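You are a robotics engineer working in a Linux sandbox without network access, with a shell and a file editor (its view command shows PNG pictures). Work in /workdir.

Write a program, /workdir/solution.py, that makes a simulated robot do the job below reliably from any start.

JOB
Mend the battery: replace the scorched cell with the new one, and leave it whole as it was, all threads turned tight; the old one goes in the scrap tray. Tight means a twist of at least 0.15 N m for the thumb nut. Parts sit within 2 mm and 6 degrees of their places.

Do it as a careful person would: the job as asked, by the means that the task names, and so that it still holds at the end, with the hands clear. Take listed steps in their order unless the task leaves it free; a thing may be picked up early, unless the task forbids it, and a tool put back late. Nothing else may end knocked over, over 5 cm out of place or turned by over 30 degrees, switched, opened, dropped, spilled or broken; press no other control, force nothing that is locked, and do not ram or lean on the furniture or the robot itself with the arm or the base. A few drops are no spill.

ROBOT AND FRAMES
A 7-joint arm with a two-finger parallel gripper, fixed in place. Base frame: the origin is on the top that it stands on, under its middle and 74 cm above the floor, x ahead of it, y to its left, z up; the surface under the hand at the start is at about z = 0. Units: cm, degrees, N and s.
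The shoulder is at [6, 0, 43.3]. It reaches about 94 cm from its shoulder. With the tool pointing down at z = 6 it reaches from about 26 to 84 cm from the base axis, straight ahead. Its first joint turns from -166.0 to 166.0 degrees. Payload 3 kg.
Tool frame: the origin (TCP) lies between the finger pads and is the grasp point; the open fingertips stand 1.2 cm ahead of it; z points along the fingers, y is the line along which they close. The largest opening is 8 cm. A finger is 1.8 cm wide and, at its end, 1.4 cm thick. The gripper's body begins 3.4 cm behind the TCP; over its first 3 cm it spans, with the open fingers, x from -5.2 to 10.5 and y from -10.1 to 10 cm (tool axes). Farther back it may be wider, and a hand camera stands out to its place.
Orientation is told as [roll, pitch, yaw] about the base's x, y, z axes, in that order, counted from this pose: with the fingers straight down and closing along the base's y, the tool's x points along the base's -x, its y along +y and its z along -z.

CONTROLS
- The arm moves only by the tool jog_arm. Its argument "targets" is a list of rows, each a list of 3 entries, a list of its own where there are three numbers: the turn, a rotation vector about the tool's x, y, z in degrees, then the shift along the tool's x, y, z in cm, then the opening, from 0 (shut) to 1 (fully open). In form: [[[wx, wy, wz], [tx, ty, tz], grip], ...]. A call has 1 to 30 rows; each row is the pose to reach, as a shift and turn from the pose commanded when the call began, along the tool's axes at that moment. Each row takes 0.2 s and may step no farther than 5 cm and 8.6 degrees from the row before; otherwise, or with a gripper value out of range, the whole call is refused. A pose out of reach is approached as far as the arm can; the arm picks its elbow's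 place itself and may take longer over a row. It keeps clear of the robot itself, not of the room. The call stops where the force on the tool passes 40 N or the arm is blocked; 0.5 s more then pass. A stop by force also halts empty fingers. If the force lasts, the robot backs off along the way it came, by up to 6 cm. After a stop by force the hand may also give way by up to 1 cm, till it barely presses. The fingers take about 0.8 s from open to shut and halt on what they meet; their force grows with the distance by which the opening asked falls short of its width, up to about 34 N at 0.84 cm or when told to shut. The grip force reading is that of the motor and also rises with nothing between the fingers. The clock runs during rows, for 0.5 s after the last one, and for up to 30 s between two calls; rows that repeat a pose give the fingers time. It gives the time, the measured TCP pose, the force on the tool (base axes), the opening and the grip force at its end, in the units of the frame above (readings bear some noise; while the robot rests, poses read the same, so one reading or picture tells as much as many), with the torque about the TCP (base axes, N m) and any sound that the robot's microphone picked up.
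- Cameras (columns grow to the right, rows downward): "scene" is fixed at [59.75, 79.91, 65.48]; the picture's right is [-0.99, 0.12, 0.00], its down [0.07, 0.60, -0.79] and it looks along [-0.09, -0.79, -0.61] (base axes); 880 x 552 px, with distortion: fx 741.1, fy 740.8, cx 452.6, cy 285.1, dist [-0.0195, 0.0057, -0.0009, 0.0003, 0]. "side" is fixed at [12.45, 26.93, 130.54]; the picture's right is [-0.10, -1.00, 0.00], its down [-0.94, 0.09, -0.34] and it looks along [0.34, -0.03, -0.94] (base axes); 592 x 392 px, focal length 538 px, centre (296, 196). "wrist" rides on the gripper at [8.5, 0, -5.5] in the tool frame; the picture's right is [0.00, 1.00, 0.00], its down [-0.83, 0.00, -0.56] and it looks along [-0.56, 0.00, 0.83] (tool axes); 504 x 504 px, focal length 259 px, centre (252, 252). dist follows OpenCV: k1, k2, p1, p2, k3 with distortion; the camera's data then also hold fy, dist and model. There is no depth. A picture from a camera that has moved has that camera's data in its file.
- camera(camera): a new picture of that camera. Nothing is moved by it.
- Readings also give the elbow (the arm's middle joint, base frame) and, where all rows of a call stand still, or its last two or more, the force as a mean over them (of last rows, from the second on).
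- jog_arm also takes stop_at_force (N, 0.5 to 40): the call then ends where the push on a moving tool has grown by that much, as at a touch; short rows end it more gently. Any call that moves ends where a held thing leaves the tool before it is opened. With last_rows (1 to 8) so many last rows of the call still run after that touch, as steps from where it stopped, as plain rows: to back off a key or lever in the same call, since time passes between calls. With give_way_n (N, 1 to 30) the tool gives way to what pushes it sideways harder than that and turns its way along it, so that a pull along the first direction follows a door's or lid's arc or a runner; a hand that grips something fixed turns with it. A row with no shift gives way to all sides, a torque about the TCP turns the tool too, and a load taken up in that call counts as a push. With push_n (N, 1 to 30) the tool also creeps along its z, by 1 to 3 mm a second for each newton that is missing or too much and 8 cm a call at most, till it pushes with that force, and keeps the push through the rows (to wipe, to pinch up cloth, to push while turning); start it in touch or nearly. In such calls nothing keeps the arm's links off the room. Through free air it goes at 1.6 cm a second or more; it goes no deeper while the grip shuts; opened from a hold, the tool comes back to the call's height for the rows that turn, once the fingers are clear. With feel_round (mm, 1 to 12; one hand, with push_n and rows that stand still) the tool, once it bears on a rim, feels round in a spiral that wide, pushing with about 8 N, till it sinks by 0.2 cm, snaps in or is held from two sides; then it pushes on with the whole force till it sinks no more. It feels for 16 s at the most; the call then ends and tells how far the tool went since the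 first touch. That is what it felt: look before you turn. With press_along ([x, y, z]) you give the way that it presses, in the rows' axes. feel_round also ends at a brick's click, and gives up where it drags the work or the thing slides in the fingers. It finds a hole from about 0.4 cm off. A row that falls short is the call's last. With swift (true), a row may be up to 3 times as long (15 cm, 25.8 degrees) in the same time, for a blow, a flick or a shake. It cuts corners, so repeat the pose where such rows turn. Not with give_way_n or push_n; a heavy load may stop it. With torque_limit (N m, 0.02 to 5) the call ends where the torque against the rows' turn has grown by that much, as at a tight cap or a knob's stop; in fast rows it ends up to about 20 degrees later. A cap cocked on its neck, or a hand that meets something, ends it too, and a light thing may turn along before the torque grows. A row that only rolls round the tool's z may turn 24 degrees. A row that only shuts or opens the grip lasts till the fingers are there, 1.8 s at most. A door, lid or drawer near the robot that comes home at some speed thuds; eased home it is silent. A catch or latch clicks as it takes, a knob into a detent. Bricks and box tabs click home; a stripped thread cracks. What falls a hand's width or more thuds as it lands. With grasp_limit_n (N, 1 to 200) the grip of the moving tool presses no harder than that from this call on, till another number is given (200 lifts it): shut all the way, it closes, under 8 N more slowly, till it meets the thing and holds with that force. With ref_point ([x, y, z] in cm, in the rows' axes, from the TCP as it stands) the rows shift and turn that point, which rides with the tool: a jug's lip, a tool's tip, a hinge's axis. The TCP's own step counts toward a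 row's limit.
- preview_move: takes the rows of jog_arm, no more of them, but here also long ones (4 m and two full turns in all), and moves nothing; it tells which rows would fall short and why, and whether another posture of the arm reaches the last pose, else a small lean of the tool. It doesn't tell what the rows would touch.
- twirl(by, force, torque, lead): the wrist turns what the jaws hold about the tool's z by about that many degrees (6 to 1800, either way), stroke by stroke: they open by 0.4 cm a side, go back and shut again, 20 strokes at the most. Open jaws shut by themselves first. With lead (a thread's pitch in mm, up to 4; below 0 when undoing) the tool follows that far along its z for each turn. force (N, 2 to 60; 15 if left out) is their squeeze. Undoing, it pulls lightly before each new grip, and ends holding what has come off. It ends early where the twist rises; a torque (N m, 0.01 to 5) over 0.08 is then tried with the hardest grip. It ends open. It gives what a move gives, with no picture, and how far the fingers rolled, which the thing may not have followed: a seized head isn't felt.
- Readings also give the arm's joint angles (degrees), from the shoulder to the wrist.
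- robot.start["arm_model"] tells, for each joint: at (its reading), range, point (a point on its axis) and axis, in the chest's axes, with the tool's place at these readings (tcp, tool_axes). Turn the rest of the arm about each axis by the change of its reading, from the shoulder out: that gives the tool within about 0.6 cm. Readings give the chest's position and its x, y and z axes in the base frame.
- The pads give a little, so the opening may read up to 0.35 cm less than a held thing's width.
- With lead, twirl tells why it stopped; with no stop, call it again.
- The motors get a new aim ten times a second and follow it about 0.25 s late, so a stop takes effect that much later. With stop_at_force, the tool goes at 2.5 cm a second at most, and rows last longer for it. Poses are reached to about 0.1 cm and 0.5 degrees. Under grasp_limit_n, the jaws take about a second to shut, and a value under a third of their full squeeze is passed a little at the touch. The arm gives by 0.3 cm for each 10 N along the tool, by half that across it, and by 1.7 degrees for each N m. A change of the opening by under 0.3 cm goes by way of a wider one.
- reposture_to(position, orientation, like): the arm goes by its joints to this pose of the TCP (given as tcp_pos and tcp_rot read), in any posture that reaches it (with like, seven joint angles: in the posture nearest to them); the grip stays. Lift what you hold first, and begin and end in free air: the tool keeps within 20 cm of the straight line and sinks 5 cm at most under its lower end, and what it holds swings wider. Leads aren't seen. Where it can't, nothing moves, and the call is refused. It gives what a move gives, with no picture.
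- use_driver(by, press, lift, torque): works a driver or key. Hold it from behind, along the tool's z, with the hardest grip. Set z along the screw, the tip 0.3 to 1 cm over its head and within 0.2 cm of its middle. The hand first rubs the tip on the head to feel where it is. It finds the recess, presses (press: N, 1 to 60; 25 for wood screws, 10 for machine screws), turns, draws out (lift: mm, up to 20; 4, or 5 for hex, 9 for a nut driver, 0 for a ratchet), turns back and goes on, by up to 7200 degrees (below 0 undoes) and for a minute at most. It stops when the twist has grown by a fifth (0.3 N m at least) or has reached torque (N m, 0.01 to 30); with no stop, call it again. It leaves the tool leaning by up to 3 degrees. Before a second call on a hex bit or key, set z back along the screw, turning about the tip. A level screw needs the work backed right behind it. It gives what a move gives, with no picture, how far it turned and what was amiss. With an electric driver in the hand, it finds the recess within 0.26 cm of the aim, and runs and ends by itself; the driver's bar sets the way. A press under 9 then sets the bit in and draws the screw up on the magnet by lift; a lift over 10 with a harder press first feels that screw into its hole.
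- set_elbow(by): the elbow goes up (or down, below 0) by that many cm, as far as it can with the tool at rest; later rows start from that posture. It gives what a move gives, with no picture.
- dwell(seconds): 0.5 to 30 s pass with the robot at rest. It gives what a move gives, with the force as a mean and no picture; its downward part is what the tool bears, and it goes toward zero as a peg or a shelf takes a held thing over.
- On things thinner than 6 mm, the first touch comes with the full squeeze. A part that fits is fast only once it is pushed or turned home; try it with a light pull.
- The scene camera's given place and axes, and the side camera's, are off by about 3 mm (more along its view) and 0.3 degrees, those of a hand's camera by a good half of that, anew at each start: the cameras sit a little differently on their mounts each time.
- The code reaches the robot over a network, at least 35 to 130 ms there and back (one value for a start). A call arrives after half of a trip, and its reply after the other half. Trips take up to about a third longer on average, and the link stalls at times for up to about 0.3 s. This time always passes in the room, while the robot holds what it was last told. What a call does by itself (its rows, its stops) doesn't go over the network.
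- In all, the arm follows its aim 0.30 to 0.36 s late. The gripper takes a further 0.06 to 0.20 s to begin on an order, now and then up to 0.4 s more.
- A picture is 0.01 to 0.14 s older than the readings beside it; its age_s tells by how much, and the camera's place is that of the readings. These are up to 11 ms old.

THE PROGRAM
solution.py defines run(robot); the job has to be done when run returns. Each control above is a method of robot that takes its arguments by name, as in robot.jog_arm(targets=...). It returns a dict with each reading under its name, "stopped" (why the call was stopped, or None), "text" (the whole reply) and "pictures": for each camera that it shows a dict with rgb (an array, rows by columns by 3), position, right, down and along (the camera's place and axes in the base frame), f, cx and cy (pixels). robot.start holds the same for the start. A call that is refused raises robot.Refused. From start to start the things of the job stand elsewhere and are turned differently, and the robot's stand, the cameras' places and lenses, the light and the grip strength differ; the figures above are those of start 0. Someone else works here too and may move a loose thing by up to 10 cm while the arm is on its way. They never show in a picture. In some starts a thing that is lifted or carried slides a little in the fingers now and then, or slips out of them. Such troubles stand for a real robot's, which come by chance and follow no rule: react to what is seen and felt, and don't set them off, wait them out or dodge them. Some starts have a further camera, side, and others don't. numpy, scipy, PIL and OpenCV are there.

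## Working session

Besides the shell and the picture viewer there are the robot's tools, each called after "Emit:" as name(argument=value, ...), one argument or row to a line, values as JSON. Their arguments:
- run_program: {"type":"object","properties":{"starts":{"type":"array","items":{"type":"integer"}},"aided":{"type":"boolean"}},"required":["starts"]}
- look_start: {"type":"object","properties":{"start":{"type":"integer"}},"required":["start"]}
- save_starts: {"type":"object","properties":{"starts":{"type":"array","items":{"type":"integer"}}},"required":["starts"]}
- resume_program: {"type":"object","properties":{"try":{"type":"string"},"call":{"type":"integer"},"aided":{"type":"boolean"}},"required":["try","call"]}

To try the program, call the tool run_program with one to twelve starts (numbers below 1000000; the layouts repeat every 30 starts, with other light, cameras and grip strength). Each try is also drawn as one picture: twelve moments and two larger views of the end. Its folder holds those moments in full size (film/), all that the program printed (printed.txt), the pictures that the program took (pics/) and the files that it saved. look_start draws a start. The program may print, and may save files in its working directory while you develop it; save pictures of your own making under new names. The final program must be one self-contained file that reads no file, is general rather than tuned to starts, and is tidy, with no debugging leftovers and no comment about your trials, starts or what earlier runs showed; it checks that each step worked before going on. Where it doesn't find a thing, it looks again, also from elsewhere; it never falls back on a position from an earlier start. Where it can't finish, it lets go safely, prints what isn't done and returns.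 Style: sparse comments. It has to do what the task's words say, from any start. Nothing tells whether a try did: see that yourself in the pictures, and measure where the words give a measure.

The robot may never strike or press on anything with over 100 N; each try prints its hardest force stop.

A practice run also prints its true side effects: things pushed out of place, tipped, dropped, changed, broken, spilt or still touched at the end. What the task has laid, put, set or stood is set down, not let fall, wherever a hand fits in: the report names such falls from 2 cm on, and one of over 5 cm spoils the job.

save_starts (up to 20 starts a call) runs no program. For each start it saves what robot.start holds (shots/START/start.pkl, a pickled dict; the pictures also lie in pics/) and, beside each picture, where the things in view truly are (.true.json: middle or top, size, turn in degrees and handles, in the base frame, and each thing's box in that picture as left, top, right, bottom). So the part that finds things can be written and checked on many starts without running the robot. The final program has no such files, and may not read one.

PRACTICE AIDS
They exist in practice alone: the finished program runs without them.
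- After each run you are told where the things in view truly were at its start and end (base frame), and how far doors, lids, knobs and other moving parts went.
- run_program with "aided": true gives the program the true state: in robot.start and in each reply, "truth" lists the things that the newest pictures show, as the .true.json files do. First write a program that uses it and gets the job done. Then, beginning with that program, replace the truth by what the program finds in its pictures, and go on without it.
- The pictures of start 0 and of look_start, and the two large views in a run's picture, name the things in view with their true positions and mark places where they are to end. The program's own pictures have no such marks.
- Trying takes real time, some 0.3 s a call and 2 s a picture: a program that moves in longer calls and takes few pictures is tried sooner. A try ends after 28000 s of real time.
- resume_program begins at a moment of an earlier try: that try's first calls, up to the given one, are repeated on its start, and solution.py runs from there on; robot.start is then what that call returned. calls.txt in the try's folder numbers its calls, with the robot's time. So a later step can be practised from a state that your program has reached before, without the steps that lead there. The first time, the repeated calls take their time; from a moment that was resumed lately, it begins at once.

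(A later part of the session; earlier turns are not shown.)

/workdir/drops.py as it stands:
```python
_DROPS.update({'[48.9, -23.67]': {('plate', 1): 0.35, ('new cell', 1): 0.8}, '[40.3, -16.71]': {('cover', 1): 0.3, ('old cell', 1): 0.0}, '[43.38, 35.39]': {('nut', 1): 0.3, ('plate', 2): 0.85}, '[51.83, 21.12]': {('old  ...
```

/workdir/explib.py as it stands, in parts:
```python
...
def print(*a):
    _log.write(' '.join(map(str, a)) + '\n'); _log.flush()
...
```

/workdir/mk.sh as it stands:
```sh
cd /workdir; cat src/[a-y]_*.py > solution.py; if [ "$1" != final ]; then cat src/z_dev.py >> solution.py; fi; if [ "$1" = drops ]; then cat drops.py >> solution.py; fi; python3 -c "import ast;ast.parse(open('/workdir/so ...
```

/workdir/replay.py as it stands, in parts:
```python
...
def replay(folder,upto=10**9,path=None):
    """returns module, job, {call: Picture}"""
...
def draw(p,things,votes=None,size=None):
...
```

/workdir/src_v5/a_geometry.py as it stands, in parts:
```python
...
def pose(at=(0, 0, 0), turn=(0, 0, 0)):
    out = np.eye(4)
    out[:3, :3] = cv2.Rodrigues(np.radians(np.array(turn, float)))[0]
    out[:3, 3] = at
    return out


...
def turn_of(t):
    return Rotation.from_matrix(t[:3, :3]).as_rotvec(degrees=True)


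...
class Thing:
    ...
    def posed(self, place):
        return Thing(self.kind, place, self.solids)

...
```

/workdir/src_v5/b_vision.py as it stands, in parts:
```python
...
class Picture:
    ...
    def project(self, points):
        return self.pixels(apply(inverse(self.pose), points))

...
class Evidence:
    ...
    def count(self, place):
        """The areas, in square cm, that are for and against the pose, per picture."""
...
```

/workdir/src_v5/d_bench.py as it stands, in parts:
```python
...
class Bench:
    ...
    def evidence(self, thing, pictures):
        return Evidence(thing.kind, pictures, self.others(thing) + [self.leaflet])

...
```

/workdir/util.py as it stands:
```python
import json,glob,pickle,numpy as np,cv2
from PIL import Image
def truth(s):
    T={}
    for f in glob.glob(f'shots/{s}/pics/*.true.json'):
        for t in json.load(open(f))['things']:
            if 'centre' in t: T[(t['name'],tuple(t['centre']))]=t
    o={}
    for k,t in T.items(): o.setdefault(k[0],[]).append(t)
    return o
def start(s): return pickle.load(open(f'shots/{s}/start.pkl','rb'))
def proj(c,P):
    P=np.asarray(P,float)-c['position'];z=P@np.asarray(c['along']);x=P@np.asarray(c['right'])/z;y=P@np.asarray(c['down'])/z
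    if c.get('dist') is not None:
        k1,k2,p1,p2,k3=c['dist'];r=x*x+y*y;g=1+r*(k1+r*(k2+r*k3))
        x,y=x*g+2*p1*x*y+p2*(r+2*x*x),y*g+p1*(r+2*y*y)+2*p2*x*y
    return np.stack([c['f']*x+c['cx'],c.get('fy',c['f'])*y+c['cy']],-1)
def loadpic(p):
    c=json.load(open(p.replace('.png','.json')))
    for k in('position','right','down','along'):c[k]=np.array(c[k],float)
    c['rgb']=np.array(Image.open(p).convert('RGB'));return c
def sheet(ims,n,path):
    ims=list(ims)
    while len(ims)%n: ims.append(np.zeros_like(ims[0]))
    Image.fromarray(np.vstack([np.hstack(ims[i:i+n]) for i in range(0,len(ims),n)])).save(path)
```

View /workdir/runs/028_start279/film.png

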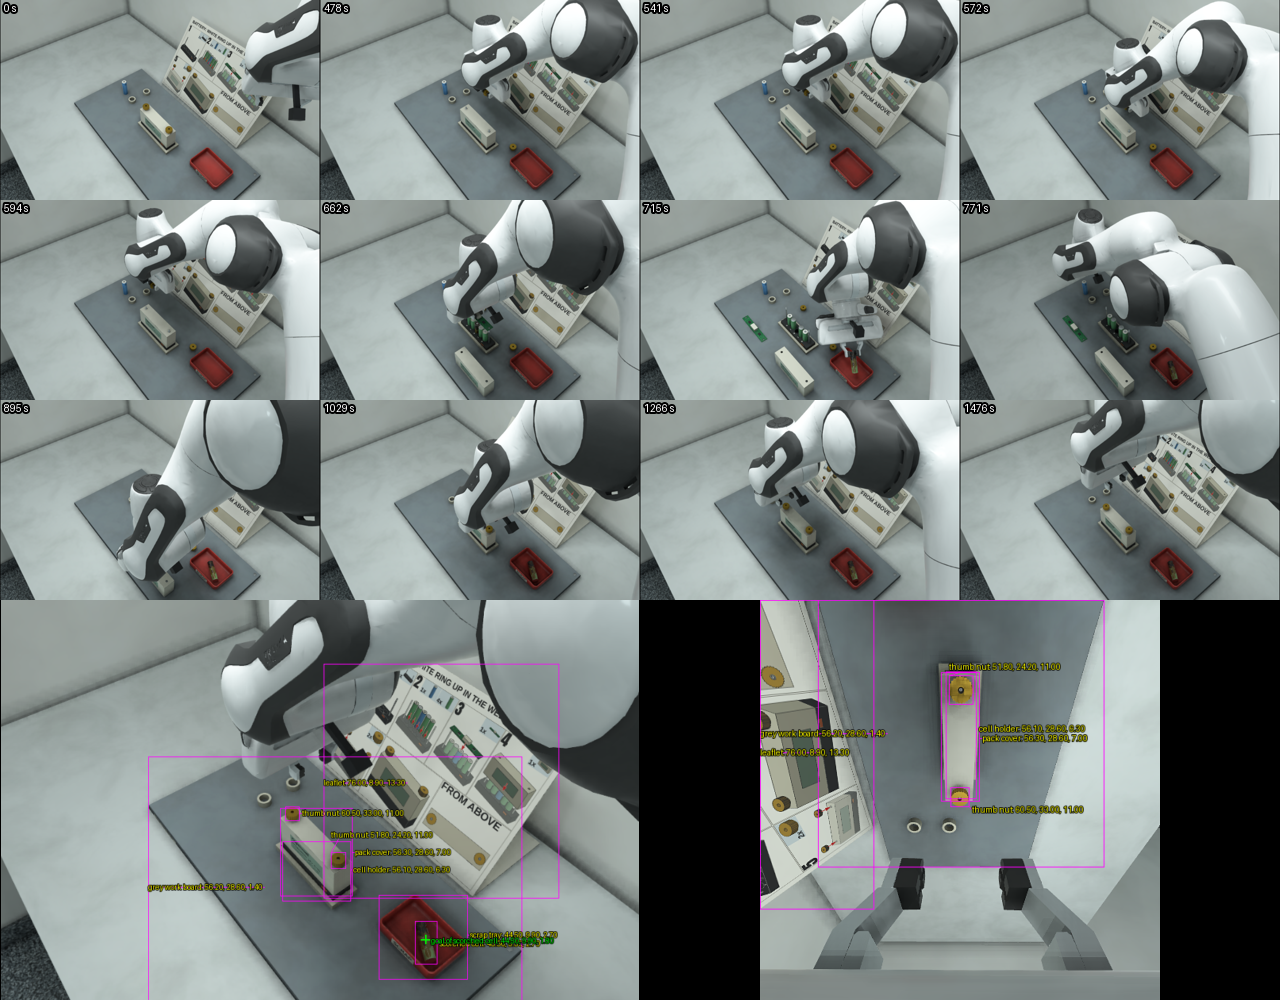

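View /workdir/runs/028_start153/film.png

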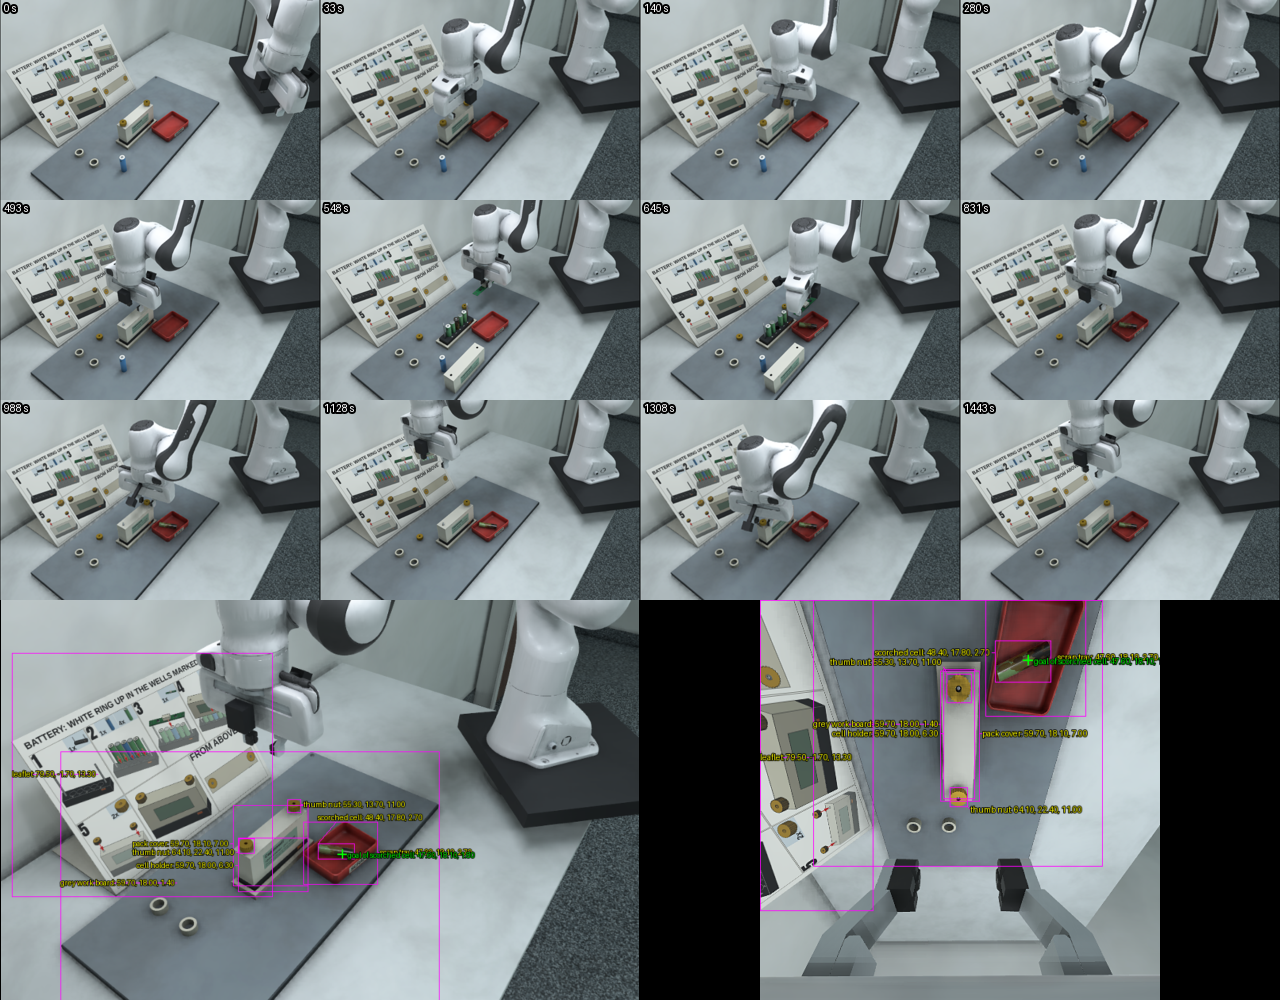

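View /workdir/runs/028_start248/film.png

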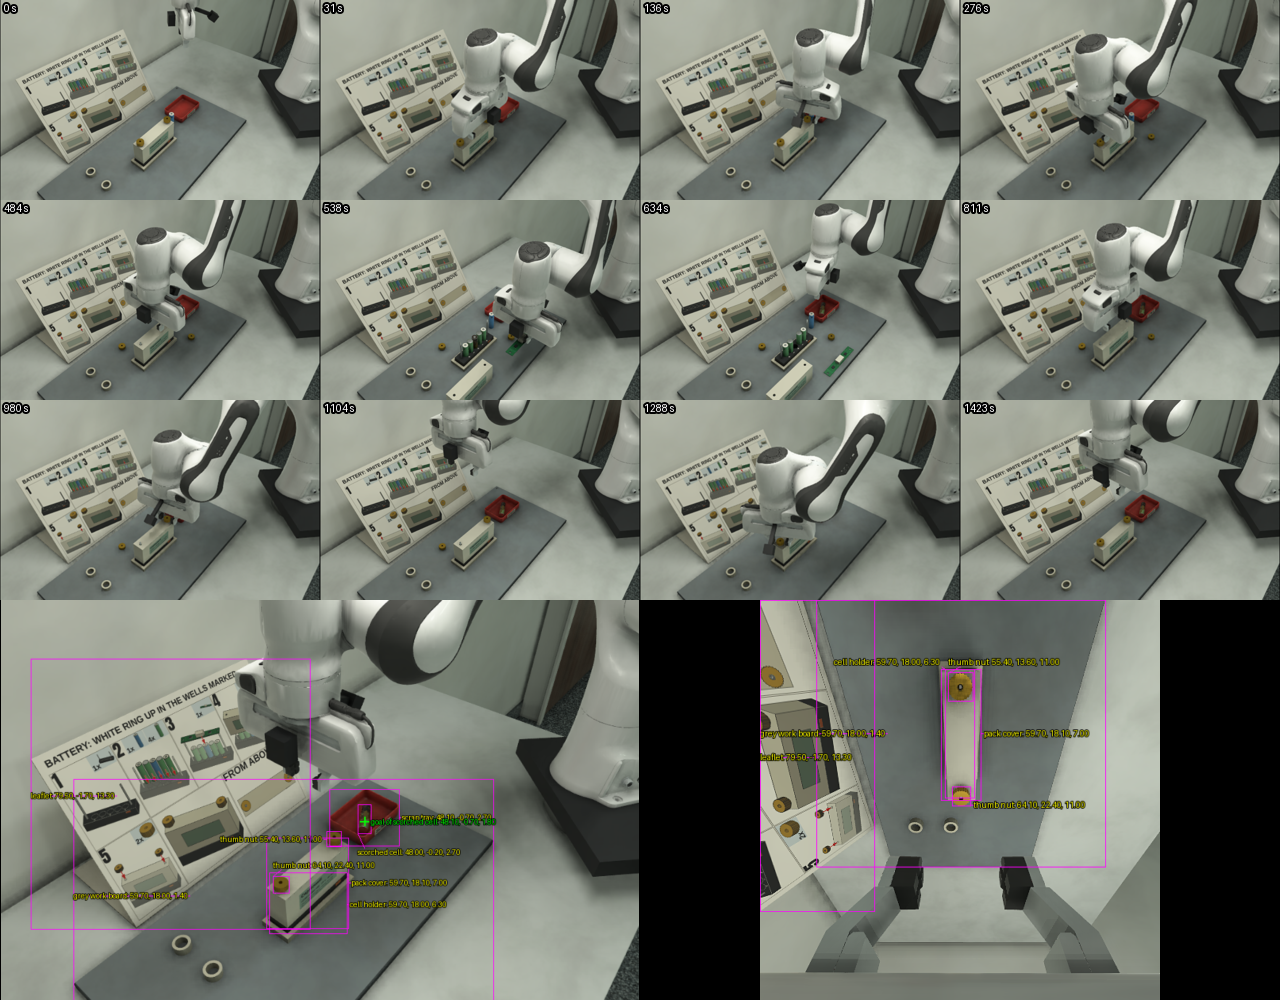

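```bash
cd /workdir && awk '$1>=88 && $1<=275{printf "%s:%s%s ", $1,$2,substr($4,1,1)}' runs/028_start279/calls.txt; echo; ls runs/028_start279/pics | tr '\n' ' ' | head -c 3000; echo; for s in 153 248 315; do echo == $s; grep -n -E "dwell|twirl" runs/028_start$s/calls.txt | awk '{printf "%s %s %s; ", $1,$2,$4}'; echo; done; cat replay.py | head -60
```

```text
88:410.7t 89:456.4t 90:456.5c 91:458.1j 92:458.1c 93:458.5c 94:460.8j 95:462.9j 96:464.4j 97:464.4c 98:464.9c 99:467.1j 100:467.1c 101:467.6c 102:469.9j 103:471.4j 104:471.4c 105:471.9c 106:472.1c 107:472.5c 108:474.8j 109:474.9c 110:475.3c 111:477.6j 112:477.6c 113:478.1c 114:478.3c 115:478.8c 116:481.0j 117:481.1c 118:481.5c 119:483.8j 120:483.8c 121:484.3c 122:485.9j 123:486.0c 124:486.5c 125:487.0c 126:488.6j 127:488.7c 128:489.2c 129:491.4j 130:491.4c 131:491.9c 132:494.2j 133:494.2c 134:494.7c 135:494.9c 136:495.4c 137:497.6j 138:497.6c 139:498.1c 140:500.4j 141:500.4c 142:500.9c 143:501.2c 144:501.6c 145:503.9j 146:503.9c 147:504.4c 148:506.7j 149:506.7c 150:507.2c 151:508.9j 152:508.9c 153:509.5c 154:509.9c 155:511.6j 156:511.6c 157:512.1c 158:514.4j 159:514.4c 160:514.9c 161:517.1j 162:517.2c 163:517.6c 164:517.8c 165:518.3c 166:520.5j 167:520.5c 168:521.0c 169:523.2j 170:523.3c 171:523.7c 172:523.9c 173:524.3c 174:526.5j 175:526.6c 176:527.0c 177:529.3j 178:529.3c 179:529.8c 180:531.4j 181:531.5c 182:532.0c 183:532.5c 184:534.1j 185:534.2c 186:534.7c 187:536.9j 188:536.9c 189:537.4c 190:539.7j 191:539.8c 192:540.3c 193:540.5c 194:541.0c 195:543.2j 196:543.2c 197:543.7c 198:545.9j 199:546.0c 200:546.6c 201:546.8c 202:547.3c 203:549.5j 204:549.5c 205:549.9c 206:552.2j 207:552.3c 208:552.7c 209:554.4j 210:554.4c 211:554.9c 212:555.3c 213:557.0j 214:557.0c 215:557.5c 216:559.7j 217:559.7c 218:560.2c 219:562.5j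 220:562.5c 221:563.0c 222:563.2c 223:563.6c 224:565.8j 225:565.9c 226:566.3c 227:568.6j 228:568.6c 229:569.1c 230:569.3c 231:569.8c 232:572.0j 233:572.0c 234:572.5c 235:574.7j 236:574.8c 237:575.2c 238:576.9j 239:576.9c 240:577.4c 241:577.9c 242:579.5j 243:579.6c 244:580.0c 245:582.2j 246:582.2c 247:582.7c 248:585.0j 249:585.0c 250:585.4c 251:585.7c 252:586.1c 253:588.3j 254:588.3c 255:588.8c 256:591.5j 257:593.4j 258:593.5c 259:593.9c 260:595.8j 261:595.9c 262:596.3c 263:598.5j 264:598.6c 265:599.2c 266:601.0j 267:602.7j 268:602.8c 269:604.2j 270:606.1j 271:608.0j 272:612.3j 273:612.4c 274:612.5c 275:613.6j 
000_scene.json 000_scene.png 000_side.json 000_side.png 000_wrist.json 000_wrist.png 003_scene.json 003_scene.png 004_side.json 004_side.png 005_wrist.json 005_wrist.png 007_wrist.json 007_wrist.png 008_wrist.json 008_wrist.png 012_wrist.json 012_wrist.png 016_wrist.json 016_wrist.png 020_wrist.json 020_wrist.png 024_wrist.json 024_wrist.png 027_wrist.json 027_wrist.png 031_wrist.json 031_wrist.png 036_wrist.json 036_wrist.png 040_wrist.json 040_wrist.png 044_wrist.json 044_wrist.png 045_scene.json 045_scene.png 046_side.json 046_side.png 050_wrist.json 050_wrist.png 051_scene.json 051_scene.png 054_wrist.json 054_wrist.png 068_wrist.json 068_wrist.png 070_wrist.json 070_wrist.png 071_scene.json 071_scene.png 075_wrist.json 075_wrist.png 076_scene.json 076_scene.png 078_wrist.json 078_wrist.png 079_scene.json 079_scene.png 082_wrist.json 082_wrist.png 089_wrist.json 089_wrist.png 090_scene.json 090_scene.png 091_wrist.json 091_wrist.png 092_scene.json 092_scene.png 095_wrist.json 095_wrist.png 107_wrist.json 107_wrist.png 109_wrist.json 109_wrist.png 110_scene.json 110_scene.png 114_wrist.json 114_wrist.png 115_scene.json 115_scene.png 117_wrist.json 117_wrist.png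 118_scene.json 118_scene.png 121_wrist.json 121_wrist.png 122_scene.json 122_scene.png 123_wrist.json 123_wrist.png 124_scene.json 124_scene.png 126_wrist.json 126_wrist.png 127_scene.json 127_scene.png 129_wrist.json 129_wrist.png 130_scene.json 130_scene.png 131_wrist.json 131_wrist.png 132_scene.json 132_scene.png 134_wrist.json 134_wrist.png 135_scene.json 135_scene.png 137_wrist.json 137_wrist.png 138_scene.json 138_scene.png 140_wrist.json 140_wrist.png 141_wrist.json 141_wrist.png 142_scene.json 142_scene.png 144_wrist.json 144_wrist.png 145_scene.json 145_scene.png 147_wrist.json 147_wrist.png 148_scene.json 148_scene.png 150_wrist.json 150_wrist.png 151_scene.json 151_scene.png 152_wrist.json 152_wrist.png 153_scene.json 153_scene.png 155_wrist.json 155_wrist.png 156_scene.json 156_scene.png 158_wrist.json 158_wrist.png 159_scene.json 159_scene.png 160_wrist.json 160_wrist.png 161_scene.json 161_scene.png 163_wrist.json 163_wrist.png 164_scene.json 164_scene.png 166_wrist.json 166_wrist.png 167_scene.json 167_scene.png 169_wrist.json 169_wrist.png 170_wrist.json 170_wrist.png 171_scene.json 171_scene.png 173_wrist.json 173_wrist.png 174_scene.json 174_scene.png 176_wrist.json 176_wrist.png 177_scene.json 177_scene.png 179_wrist.json 179_wrist.png 180_scene.json 180_scene.png 181_wrist.json 181_wrist.png 182_scene.json 182_scene.png 184_wrist.json 184_wrist.png 185_scene.json 185_scene.png 187_wrist.json 187_wrist.png 188_scene.json 188_scene.png 189_wrist.json 189_wrist.png 190_scene.json 190_scene.png 192_wrist.json 192_wrist.png 193_scene.json 193_scene.png 195_wrist.json 195_wrist.png 196_scene.json 196_scene.png 198_wrist.json 198_wrist.png 199_wrist.json 199_wrist.png 200_scene.json 200_scene.png 202_wrist.json 202_wrist.png 203_scene.json 203_scene.png 205_wrist.json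 205_
== 153
51:51 140.3 twirl; 52:52 217.2 twirl; 53:53 248.6 twirl; 84:84 357.8 twirl; 85:85 433.9 twirl; 86:86 465.7 twirl; 195:195 613.5 dwell; 361:361 899.4 twirl; 378:378 988.0 twirl; 379:379 1049.9 twirl; 380:380 1071.1 twirl; 411:411 1120.5 dwell; 457:457 1220.2 twirl; 474:474 1308.5 twirl; 475:475 1377.3 twirl; 496:496 1418.5 twirl; 
== 248
51:51 135.7 twirl; 52:52 198.2 twirl; 53:53 243.6 twirl; 83:83 351.0 twirl; 84:84 413.1 twirl; 85:85 458.7 twirl; 195:195 601.8 dwell; 368:368 886.9 twirl; 389:389 980.3 twirl; 390:390 1048.1 twirl; 420:420 1096.3 dwell; 468:468 1199.6 twirl; 486:486 1287.6 twirl; 487:487 1355.9 twirl; 509:509 1397.1 twirl; 
== 315
53:53 139.9 twirl; 54:54 203.1 twirl; 55:55 250.5 twirl; 87:87 365.3 twirl; 88:88 430.5 twirl; 89:89 478.2 twirl; 104:104 500.7 dwell; 213:213 658.3 dwell; 385:385 945.0 twirl; 402:402 1035.5 twirl; 403:403 1107.3 twirl; 440:440 1191.2 twirl; 459:459 1284.3 twirl; 460:460 1355.9 twirl; 479:479 1396.7 twirl; 
import json,glob,os,sys,numpy as np,cv2,types
from util import *
class Stop(BaseException): pass
class Fake:
    class Refused(Exception): pass
    def __init__(s,folder,upto=10**9):
        s.R=[json.loads(l) for l in open(folder+'/replies.txt')]; s.upto=upto
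        s.files={c:sorted(glob.glob(f'{folder}/pics/*_{c}.png'),key=lambda p:int(os.path.basename(p).split('_')[0])) for c in('wrist','scene','side')}
        s.idx={c:0 for c in s.files}; s.n=0; s.path={}; s.start=s.reply(0)
    def reply(s,i):
        d=dict(s.R[i][2]); d['pictures']={}
        for c,(pos,age,chk) in d.pop('pics').items():
            for j in range(s.idx[c],len(s.files[c])):
                p=loadpic(s.files[c][j])
                if int(p['rgb'].astype(np.int64).sum())==chk: s.idx[c]=j; break
            else: raise RuntimeError(f'no picture for call {i} {c}')
            p['position']=np.array(pos); d['pictures'][c]=p; s.path[i,c]=s.files[c][j]
        return d
    def __getattr__(s,name):
        def f(**k):
            s.n+=1
            if s.n>s.upto or s.n>=len(s.R): raise Stop()
            if s.R[s.n][0]!=name or (name=='camera' and s.R[s.n][1]!=k): print('DIVERGED at',s.n,name,s.R[s.n][0]); raise Stop()
            return s.reply(s.n)
        return f
def module(path='solution.py'):
    os.environ['DEVLOG']='/tmp/replay_log.txt'; os.environ['DEVJ']='/dev/null'
    m=types.ModuleType('sol'); exec(compile(open(path).read(),path,'exec'),m.__dict__); return m
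def replay(folder,upto=10**9,path=None):
    """returns module, job, {call: Picture}"""
    m=module(path or folder+'/solution.py'); r=Fake(folder,upto); J=[]
    class Lazy(dict):
        def __getitem__(d,k):
            f,po,w,sc=dict.__getitem__(d,k); p=m.Picture(loadpic(f),sc); p.pose=po; p.white=w; return p
    P=Lazy()
    old=m.Bench.look
    def look(self,*a,**k):
        p=old(self,*a,**k); P[r.n]=(r.path[r.n,r.R[r.n][1]['camera']],p.pose,p.white,p.screens); return p
    m.Bench.look=look
    oi=m.Job.__init__
    def init(self,*a): J.append(self); oi(self,*a)
    m.Job.__init__=init
    try: m.run(r)
    except Stop: pass
    return m,J[0],P
def draw(p,things,votes=None,size=None):
    im=np.clip(p.rgb,0,255).astype(np.uint8).copy()
    if votes is not None:
        im[votes>0]=(im[votes>0]*0.3+np.array([255,0,255])*0.7).astype(np.uint8); im[votes==0]//=2
    for t in things:
        for o in p.outlines(t): cv2.polylines(im,[np.round(o*16).astype(np.int32)],True,(0,255,0) if t.kind not in('hand','arm') else (255,255,0),1,cv2.LINE_AA,4)
    if size:
        k=size/max(im.shape[:2]); im=cv2.resize(im,None,fx=k,fy=k,interpolation=cv2.INTER_AREA); o=np.zeros((size,size,3),np.uint8); o[:im.shape[0],:im.shape[1]]=im[:size,:size]; im=o
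    return im
```

```bash
cd /workdir && cat > mont.py <<'E'
import sys,cv2,numpy as np,glob
d=sys.argv[1]; names=sys.argv[3:]; W=int(sys.argv[2]); ims=[]
for n in names:
    f=glob.glob(f'{d}/pics/{n}_*.png')[0]; im=cv2.imread(f); k=W/max(im.shape[:2]); im=cv2.resize(im,None,fx=k,fy=k,interpolation=cv2.INTER_AREA)
    o=np.zeros((W,W,3),np.uint8); o[:im.shape[0],:im.shape[1]]=im[:W,:W]; cv2.putText(o,n,(5,20),0,0.7,(0,255,255),2); ims.append(o)
c=1600//W
while len(ims)%c: ims.append(ims[0]*0)
cv2.imwrite('view/m.png',np.vstack([np.hstack(ims[i:i+c]) for i in range(0,len(ims),c)]))
E
python3 mont.py runs/028_start279 400 114 115 117 118 121 122 123 124 126 127 129 130; cat src/z_dev.py
```

```text
# ---- development harness
import json as _json, sys as _sys, traceback as _tb, os as _os, time as _time
_L = open(_os.environ.get('DEVLOG', 'log.txt'), 'w')
np.set_printoptions(precision=2, suppress=True, linewidth=200)
def log(*a):
    _L.write(' '.join(map(str, a)) + '\n'); _L.flush()
_CAP = 950
class _Cap(BaseException): pass
class _Proxy:
    def __init__(s, robot):
        s.r = robot; s.start = robot.start; s.Refused = robot.Refused; s.n = 0; s.seen = {}
        s.J = open(_os.environ.get('DEVJ', 'replies.txt'), 'w'); s.save('start', {}, robot.start)
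    def save(s, name, k, o):
        d = {a: b for a, b in o.items() if a != 'pictures'}
        d['pics'] = {c: [np.array(p['position']).tolist(), p['age_s'], int(np.asarray(p['rgb'], np.int64).sum())] for c, p in o.get('pictures', {}).items()}
        s.J.write(_json.dumps([name, k, d], default=lambda v: np.asarray(v).tolist()) + '\n'); s.J.flush()
    def __getattr__(s, name):
        def f(**k):
            if s.n > _CAP: raise _Cap()
            pv = _provoke(s, name, k)
            o = getattr(s.r, name)(**k); s.n += 1
            if pv: o['stopped'] = 'the held thing left the tool'
            s.save(name, k, o)
            st = '/'.join([fr.name for fr in _tb.extract_stack()[:-1] if fr.name not in ('run', '<module>', '_run_code', '_run_module_as_main', 'mend', 'call', 'follow', 'picture', 'g', '<lambda>', '<listcomp>', '<genexpr>', 'attempt', 'persist')])
            if name == 'camera': log(s.n, st, k['camera'])
            elif 'tcp_pos' in o:
                extra = [l[:110] for l in o['text'].split('\n') if not l.startswith(('time', 'tcp_', 'contact_f', 'wrist_t', 'opening', 'gripper_f', 'joint', 'elbow', 'chest', 'mean f', 'stops so', 'joints allow'))]
                log(s.n, st, name[:5], 't', o['time'], o['tcp_pos'], o['tcp_rot'], 'op', o['opening'], 'Fz', o['contact_force'][2], 'j', [round(o['joint angles'][i]) for i in (2, 4, 5)], '|'.join(extra).split(': the force on the tool changed')[0])
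            else: log(s.n, st, name, o['text'].replace('\n', '|'))
            if 'truth' in o and name == 'camera':
                t = o['truth']; t = t['things'] if isinstance(t, dict) else t
                for q in t:
                    if 'centre' not in q or q['name'] in ('leaflet', 'grey work board'): continue
                    v = np.r_[q['centre'], q['tilt']/10]; old = s.seen.setdefault(q['name'], [])
                    if not any(abs(v - w).max() < .15 for w in old[-{'battery cell': 9, 'thumb nut': 30}.get(q['name'], 1):]):
                        old.append(v); log('   TRUTH', q['name'], q['centre'], 'yaw', q['yaw'], 'tilt', q['tilt'])
            return o
        return f
def _after(cls, name, show):
    old = getattr(cls, name)
    def g(self, *a, **k):
        t = _time.process_time(); r = old(self, *a, **k); m = show(self, r, *a)
        if m is not None: log('   #', name, m, 'cpu %.1f' % (_time.process_time() - t))
        return r
    setattr(cls, name, g)
def _d(t): return f"{t.kind} {t.at} yaw {bearing(t.pose[:3, 0]):.1f} up {t.pose[:3, 2]}"
_refine = refine
def refine(thing, *a, **k):
    p, q = _refine(thing, *a, **k); log('   . refine', _d(thing.posed(p)), 'd', p[:3, 3] - thing.at, 'q %.2f' % q); return p, q
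_after(Bench, 'survey', lambda s, r: '; '.join(_d(t) for t in s.things) + str({c: (e[:3, 3], turn_of(e)) for c, e in s.errors.items()}))
_after(Bench, 'recheck', lambda s, r, *a: ('CHANGED ' + '; '.join(_d(t) for t in s.loose) + ' lost ' + str([t.kind for t in s.lost])) if r else None)
_after(Bench, 'search', lambda s, r, t: 'FOUND ' + _d(t))
def _ih(s, r, *a):
    new = bool(a) or abs(apply(s._last - s.bench.in_hand, skin(s.bench.held.kind))).max() > 0.2
    if new: s._last = s.bench.in_hand
    return f"{'' if a else 'SLID '}{_d(s.bench.held)} in hand {s.bench.in_hand[:3, 3]} {swing(-Z, s.bench.in_hand[:3, 2])}" if new else None
_after(Hand, 'check_load', _ih); _after(Hand, 'take', _ih)
_after(Job, 'check_seat', lambda s, r, t, *a: ('NOTSEATED ' if t in s.bench.loose else 'seated ') + _d(t))
_wr = white_ring
def white_ring(*a):
    v = _wr(*a); log('   . white_ring', a[2:], v); return v
def _init(self, *a):
    Exception.__init__(self, *a); log('   !!', type(self).__name__, *a)
Setback.__init__ = Failure.__init__ = _init
_JOB = []; _DROPS = {}; _count = {}
_after(Job, '__init__', lambda s, r, *a: _JOB.append(s))
def _provoke(s, name, k):
    b = _JOB[-1].bench
    if name != 'jog_arm' or not b.held or not b.arm.held_width or len(k) > 1 or norm((b.arm.tool[:3, :3] @ k['targets'][-1][1])[:2]) < 3: return
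    key = b.held.kind; _count[key] = _count.get(key, 0) + 1
    plan = _DROPS.get(str(s.start['tcp_pos'][:2]), _DROPS.get('all', {}))
    if (key, _count[key]) in plan:
        first = int(plan[key, _count[key]] * (len(k['targets']) - 4))
        w, t, _ = k['targets'][first]
        k['targets'] = k['targets'][:first] + [[w, t, (b.arm.opening + 0.6) / 8] for _ in range(4)]
        log('   !! PROVOKED', key, _count[key]); return True
_run = run
def run(robot):
    with suppress(_Cap): _run(_Proxy(robot))
    log('END cpu', _time.process_time())
def _restore(robot, S):
    robot.start = dict(robot.start, arm_model=S['arm_model'], pictures={c: {'position': S['scene']} for c in S['cams']})
    robot.start['chest position'] = S['chest']
    J = Job(robot); b = J.bench; b.lay_out(np.array(S['frame']))
    b.things += [Thing(k, None) for k, _ in S['things'][len(b.things):]]; T = b.things
    for t, (_, p) in zip(T, S['things']): t.pose = np.array(p)
    b.errors = {k: np.array(v) for k, v in S['errors'].items()}; b.whites = {k: np.array(v) for k, v in S['whites'].items()}
    b.polarity = S['polarity']; b.loose = [T[i] for i in S['loose']]; b.lost = [T[i] for i in S['lost']]
    for k, i in S['named'].items(): setattr(b, k, T[i])
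    J.plate = T[S['plate']]; J.old_cell = None if S['old'] is None else T[S['old']]; J.cells = [T[i] for i in S['cells']]
    J.seats = {T[int(i)]: v for i, v in S['seats'].items()}
    return J
```

View /workdir/view/m.png

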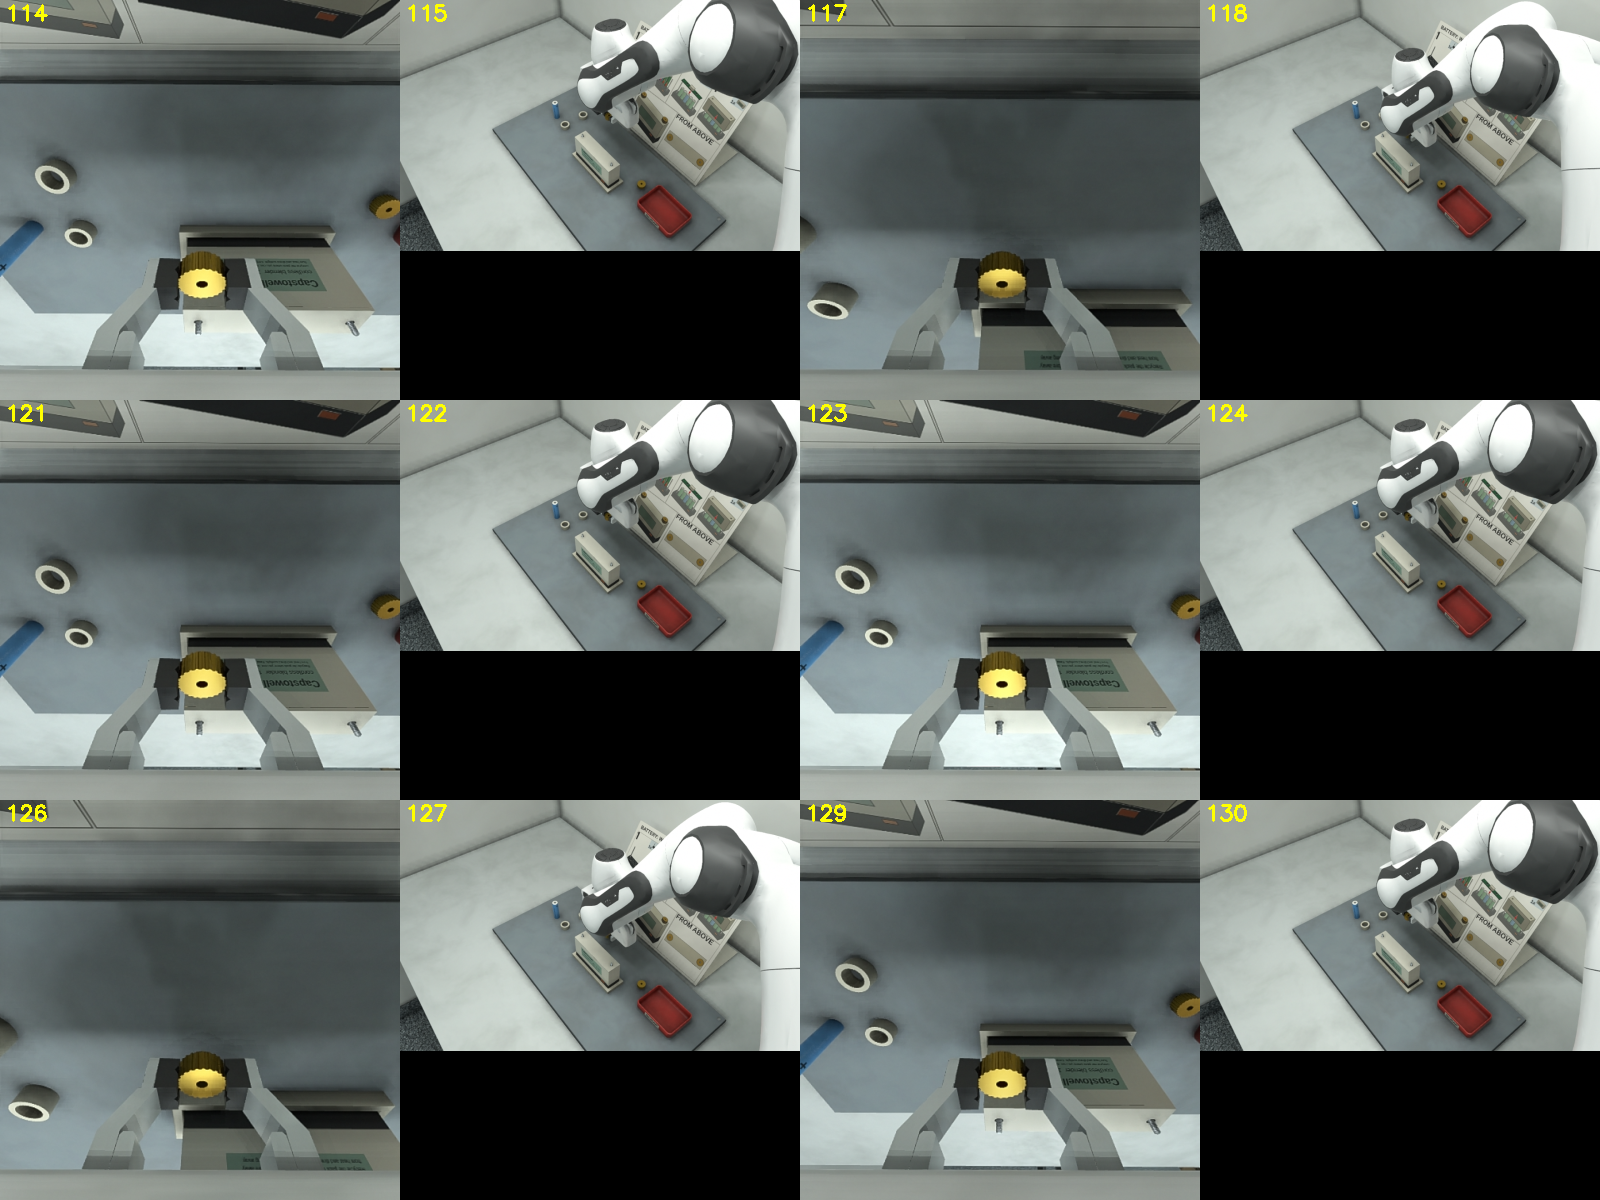

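```bash
cd /workdir && cp solution.py final_028.py && bash mk.sh && sed -i 's/^_CAP = 950/_CAP = 135/' solution.py && grep -n "^_CAP" solution.py
```

```text
1889:_CAP = 135
```

Emit:
run_program(
  starts=[279],
  aided=true,
)

```text
start 279: the program ran to its end; ended at 518 s after 136 calls; force stops 0; side effects: none; picture: runs/029_start279/film.png
truly, at the start (base frame, cm): new cell middle [75.2, 44.2, 4.7], turned -151.0 degrees; pack cover middle [56.2, 28.6, 7.0], turned -135.0 degrees; thumb nut middle [60.6, 33.0, 11.0], turned -135.0 degrees; thumb nut middle [51.8, 24.3, 11.0], turned -135.0 degrees; pack scrap top [44.5, 9.9, 1.8], turned -135.0 degrees; scrap tray middle [44.5, 9.9, 2.7], turned -135.0 degrees; leaflet middle [76.0, 8.9, 13.3], turned -135.0 degrees; cell holder middle [56.2, 28.6, 6.3], turned -135.0 degrees; grey work board middle [56.2, 28.6, 1.4], turned -135.0 degrees
truly, at the end (base frame, cm): battery cell middle [59.2, 31.6, 5.1], turned -135.0 degrees; battery cell middle [57.7, 30.1, 5.1], turned -135.0 degrees; new cell middle [75.1, 44.2, 4.7], turned -151.0 degrees; battery cell middle [54.7, 27.1, 5.1], turned -135.0 degrees; battery cell middle [53.1, 25.5, 5.1], turned -135.0 degrees; contact plate middle [56.1, 28.6, 9.0], turned -135.0 degrees; pack cover middle [40.3, 27.5, 4.6], turned -135.0 degrees; thumb nut middle [60.4, 41.4, 2.1], turned 116.0 degrees; thumb nut middle [52.1, 16.0, 2.1], turned 39.0 degrees; scorched cell middle [56.2, 28.6, 5.1], turned -135.0 degrees; pack scrap top [44.5, 9.9, 1.8], turned -135.0 degrees; cell holder middle [56.2, 28.6, 6.3], turned -135.0 degrees; grey work board middle [56.2, 28.6, 1.4], turned -135.0 degrees; scrap tray middle [44.5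, 9.9, 2.7], turned -135.0 degrees; leaflet middle [76.0, 8.9, 13.3], turned -135.0 degrees
```

```bash
cd /workdir && grep -n -E "#|!!|TRUTH (new|thumb)" runs/029_start279/log.txt | cut -c1-420 | head -50; grep -E "^(8[89]|9[0-9]|10[0-9]|11[0-5]) " runs/029_start279/log.txt | cut -c1-200
```

```text
4:   TRUTH new cell [75.2, 44.2, 4.7] yaw -151.0 tilt 0
6:   TRUTH thumb nut [60.6, 33.0, 11.0] yaw -135.0 tilt 0
7:   TRUTH thumb nut [51.8, 24.3, 11.0] yaw -135.0 tilt 0
45:   # recheck CHANGED tray [44.38  9.72  2.7 ] yaw 46.3 up [0. 0. 1.]; new cell [75.22 44.32  4.65] yaw 45.1 up [0. 0. 1.] lost [] cpu 0.5
46:   # survey jig [56.18 28.67  0.  ] yaw 45.1 up [0. 0. 1.]; holder [56.18 28.67  0.  ] yaw 45.1 up [0. 0. 1.]; cover [56.18 28.67  7.05] yaw 45.1 up [0. 0. 1.]; nut [51.78 24.27 11.01] yaw 45.1 up [0. 0. 1.]; nut [60.57 33.07 11.01] yaw 45.1 up [0. 0. 1.]; tray [44.38  9.72  2.7 ] yaw 46.3 up [0. 0. 1.]; new cell [75.22 44.32  4.65] yaw 45.1 up [0. 0. 1.]; ring [76.1  35.78  2.1 ] yaw 45.1 up [0. 0. 1.]; ring [71.
62:   TRUTH thumb nut [51.7, 24.3, 12.0] yaw -110.0 tilt 0
64:   # take nut [51.69 24.38 11.99] yaw 45.1 up [-0.01  0.    1.  ] in hand [0.08 0.   0.72] [-0. -0.  0.] cpu 0.1
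67:   TRUTH thumb nut [51.7, 24.3, 13.5] yaw -110.0 tilt 0
76:   # recheck CHANGED tray [44.38  9.72  2.7 ] yaw 46.3 up [0. 0. 1.]; new cell [74.42 44.12  4.65] yaw 45.1 up [0. 0. 1.]; nut [51.77 24.41 13.57] yaw 45.1 up [-0.01  0.    1.  ] lost [] cpu 0.1
81:   TRUTH thumb nut [52.0, 16.0, 12.2] yaw 39.0 tilt 0
92:   TRUTH thumb nut [52.0, 16.0, 4.6] yaw 39.0 tilt 0
104:   TRUTH thumb nut [52.1, 16.0, 2.1] yaw 39.0 tilt 0
119:   # recheck CHANGED tray [44.38  9.72  2.7 ] yaw 46.3 up [0. 0. 1.]; new cell [75.28 44.39  4.65] yaw 45.1 up [0. 0. 1.]; nut [52.02 15.94  2.11] yaw -165.3 up [-0.  0.  1.] lost [] cpu 0.1
134:   TRUTH thumb nut [60.5, 33.0, 11.9] yaw -111.0 tilt 0
136:   # take nut [60.5  33.06 11.96] yaw 45.1 up [-0.01  0.    1.  ] in hand [ 0.05 -0.    0.72] [ 0.  -0.2  0. ] cpu 0.1
139:   TRUTH thumb nut [60.6, 33.1, 13.4] yaw -111.0 tilt 0
153:   TRUTH thumb nut [60.4, 41.4, 12.3] yaw 116.0 tilt 0
164:   TRUTH thumb nut [60.4, 41.4, 4.6] yaw 116.0 tilt 0
176:   TRUTH thumb nut [60.4, 41.4, 2.1] yaw 116.0 tilt 0
202:   # take cover [56.13 28.69  7.05] yaw 45.1 up [-0. -0.  1.] in hand [-0.04  0.04  2.29] [-0.02 -0.24  0.  ] cpu 0.1
88 remove/park/set_down/check_load/look wrist
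89 remove/park/set_down/look scene
90 remove/park/set_down/travel/untwist jog_a t 460.1 [60.5, 32.97, 14.25] [-0.3, 0.1, 150.6] op 2.16 Fz 0.3 j [28, -32, 38] 
91 remove/park/set_down/travel/move jog_a t 462.2 [60.33, 41.44, 14.28] [-0.1, 0.1, 135.1] op 2.13 Fz 0.3 j [26, -29, 44] 
92 remove/park/set_down/travel/move jog_a t 463.8 [60.35, 41.46, 13.11] [-0.1, 0.1, 135.1] op 2.13 Fz 0.3 j [25, -29, 43] 
93 remove/park/set_down/check_load/look wrist
94 remove/park/set_down/look scene
95 remove/park/set_down/travel/move jog_a t 466.5 [60.41, 41.43, 5.35] [-0.1, 0.1, 135.1] op 2.13 Fz 0.5 j [22, -32, 38] 
96 remove/park/set_down/check_load/look wrist
97 remove/park/set_down/look scene
98 remove/park/set_down/creep jog_a t 468.7 [60.35, 41.41, 3.4] [-0.1, 0.1, 135.1] op 2.13 Fz 0.1 j [21, -32, 37] 
99 remove/park/set_down/creep jog_a t 470.6 [60.45, 41.43, 2.89] [-0.1, 0.1, 135.2] op 2.13 Fz 0.2 j [21, -32, 37] stopped in row 7
100 remove/park/set_down/check_load/look wrist
101 remove/park/set_down/let_go/jaws jog_a t 472.1 [60.44, 41.43, 2.88] [-0.1, 0.1, 135.1] op 3.39 Fz 0.8 j [21, -32, 37] 
102 remove/park/set_down/let_go/rise/creep jog_a t 474.0 [60.43, 41.41, 5.36] [-0.1, 0.1, 135.1] op 3.39 Fz -0.3 j [22, -32, 38] 
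103 remove/park/set_down/let_go/rise/move jog_a t 475.9 [60.36, 41.51, 14.58] [-0.1, 0.1, 135.1] op 3.39 Fz -0.1 j [26, -29, 44] 
104 remove/tidy/shift/pick/reach_for/travel/move jog_a t 480.3 [56.05, 28.75, 14.55] [0.0, 0.2, 45.0] op 3.39 Fz 1.1 j [9, -11, 28] 
105 remove/tidy/shift/pick/reach_for/look wrist
106 remove/tidy/shift/pick/reach_for/look scene
107 remove/tidy/shift/pick/reach_for/jaws jog_a t 481.5 [56.05, 28.74, 14.54] [0.0, 0.2, 45.1] op 5.09 Fz -0.7 j [9, -11, 28] 
108 remove/tidy/shift/pick/reach_for/move jog_a t 483.0 [56.1, 28.77, 12.88] [0.0, 0.2, 45.0] op 5.09 Fz 0.1 j [8, -11, 27] 
109 remove/tidy/shift/pick/reach_for/look wrist
110 remove/tidy/shift/pick/reach_for/move jog_a t 484.7 [55.98, 28.71, 12.16] [0.0, 0.2, 45.0] op 5.09 Fz 0.5 j [8, -11, 26] 
111 remove/tidy/shift/pick/reach_for/creep jog_a t 486.6 [56.08, 28.71, 9.5] [0.0, 0.2, 45.1] op 5.09 Fz 0.3 j [7, -12, 24] 
112 remove/tidy/shift/pick/reach_for/settle/move jog_a t 488.1 [56.05, 28.78, 9.37] [0.0, 0.2, 45.0] op 5.09 Fz 0.2 j [7, -12, 23] 
113 remove/tidy/shift/pick/reach_for/settle jog_a t 489.1 [56.06, 28.78, 9.37] [0.0, 0.2, 45.0] op 5.09 Fz 0.2 j [7, -12, 23] 
114 remove/tidy/shift/pick/reach_for/settle jog_a t 490.2 [56.07, 28.67, 9.36] [0.0, 0.2, 45.0] op 5.09 Fz 0.0 j [7, -12, 23] 
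115 remove/tidy/shift/pick/jaws jog_a t 492.2 [56.09, 28.65, 9.36] [0.0, 0.2, 45.1] op 3.73 Fz 0.1 j [7, -12, 23] 
```

```bash
cd /workdir && sed -n 68,77p runs/029_start279/log.txt | cut -c1-160; cat > t16.py <<'E'
from replay import *
m,J,P=replay('runs/029_start279',62)
b=J.bench; t=b.new_cell; print(list(P.keys())); print({c:(e[:3,3],m.turn_of(e)) for c,e in b.errors.items()})
ims=[]
true=t.posed(m.pose((75.2,44.25,4.65)))
for k in list(P.keys())[-6:]:
    p=P[k]; e=b.evidence(t,[p]); print(k,p.eye,e.count(true.pose),e.count(t.pose))
    im=draw(p,[true],e.votes[0]); c=p.project(true.at).astype(int); im=cv2.copyMakeBorder(im,60,60,60,60,0); c=np.clip(c,0,p.size)
    ims.append(cv2.resize(im[c[1]:c[1]+120,c[0]:c[0]+120],(480,480),interpolation=cv2.INTER_NEAREST))
cv2.imwrite('view/m.png',np.vstack([np.hstack(ims[:3]),np.hstack(ims[3:])])[...,::-1])
E
python3 t16.py
```

```text
   . refine nut [51.8  24.46 13.69] yaw 45.1 up [-0.02 -0.03  1.  ] d [-0.  0. -0.] q 0.82
   . refine nut [51.78 24.46 13.65] yaw 45.1 up [-0.02 -0.03  1.  ] d [-0.02  0.01 -0.04] q 0.94
   . refine nut [51.78 24.46 13.65] yaw 45.1 up [-0.02 -0.03  1.  ] d [-0.02  0.01 -0.04] q 0.94
   . refine nut [51.78 24.46 13.65] yaw 45.1 up [-0.02 -0.03  1.  ] d [-0.02  0.01  0.01] q 0.94
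   . refine nut [51.78 24.51 13.69] yaw 45.1 up [-0.02 -0.03  1.  ] d [-0.01  0.06 -0.  ] q 0.95
   . refine nut [51.78 24.51 13.69] yaw 45.1 up [-0.02 -0.03  1.  ] d [-0.01  0.06 -0.  ] q 0.95
   . refine nut [51.79 24.53 13.7 ] yaw 45.1 up [-0.02 -0.03  1.  ] d [-0.06 -0.13  0.01] q 0.95
55 remove/park/set_down/look scene
   # recheck CHANGED tray [44.38  9.72  2.7 ] yaw 46.3 up [0. 0. 1.]; new cell [74.42 44.12  4.65] yaw 45.1 up [0. 0. 1.]; nut [51.77 24.41 13.57] yaw 45.1 up [
56 remove/park/set_down/travel/untwist jog_a t 246.2 [51.66, 24.3, 14.22] [0.0, 0.5, 151.0] op 2.14 Fz 0.0 j [31, -38, 26] 
[3, 4, 5, 7, 8, 11, 14, 17, 20, 23, 26, 30, 33, 36, 37, 38, 41, 42, 45, 52, 54, 55, 59, 60, 62]
{'wrist': (array([-0.1 , -0.08, -0.09]), array([ 0.07, -0.1 , -0.25])), 'scene': (array([0., 0., 0.]), array([-0.49,  0.34, -0.05])), 'side': (array([0., 0., 0.]), array([ 0.01, -0.  , -0.06]))}
52 [53.67 32.66 18.36] [[0. 0.]] [[0. 0.]]
54 [53.72 32.69 19.9 ] [[0. 0.]] [[0. 0.]]
55 [ 1.39 20.32 80.95] [[5.37 2.42]] [[6.49 1.29]]
59 [45.94  9.8  18.58] [[2.03 0.21]] [[1.69 0.37]]
60 [ 1.39 20.32 80.95] [[5.36 2.44]] [[6.47 1.31]]
62 [46.    9.77 10.93] [[0. 0.]] [[0. 0.]]
```

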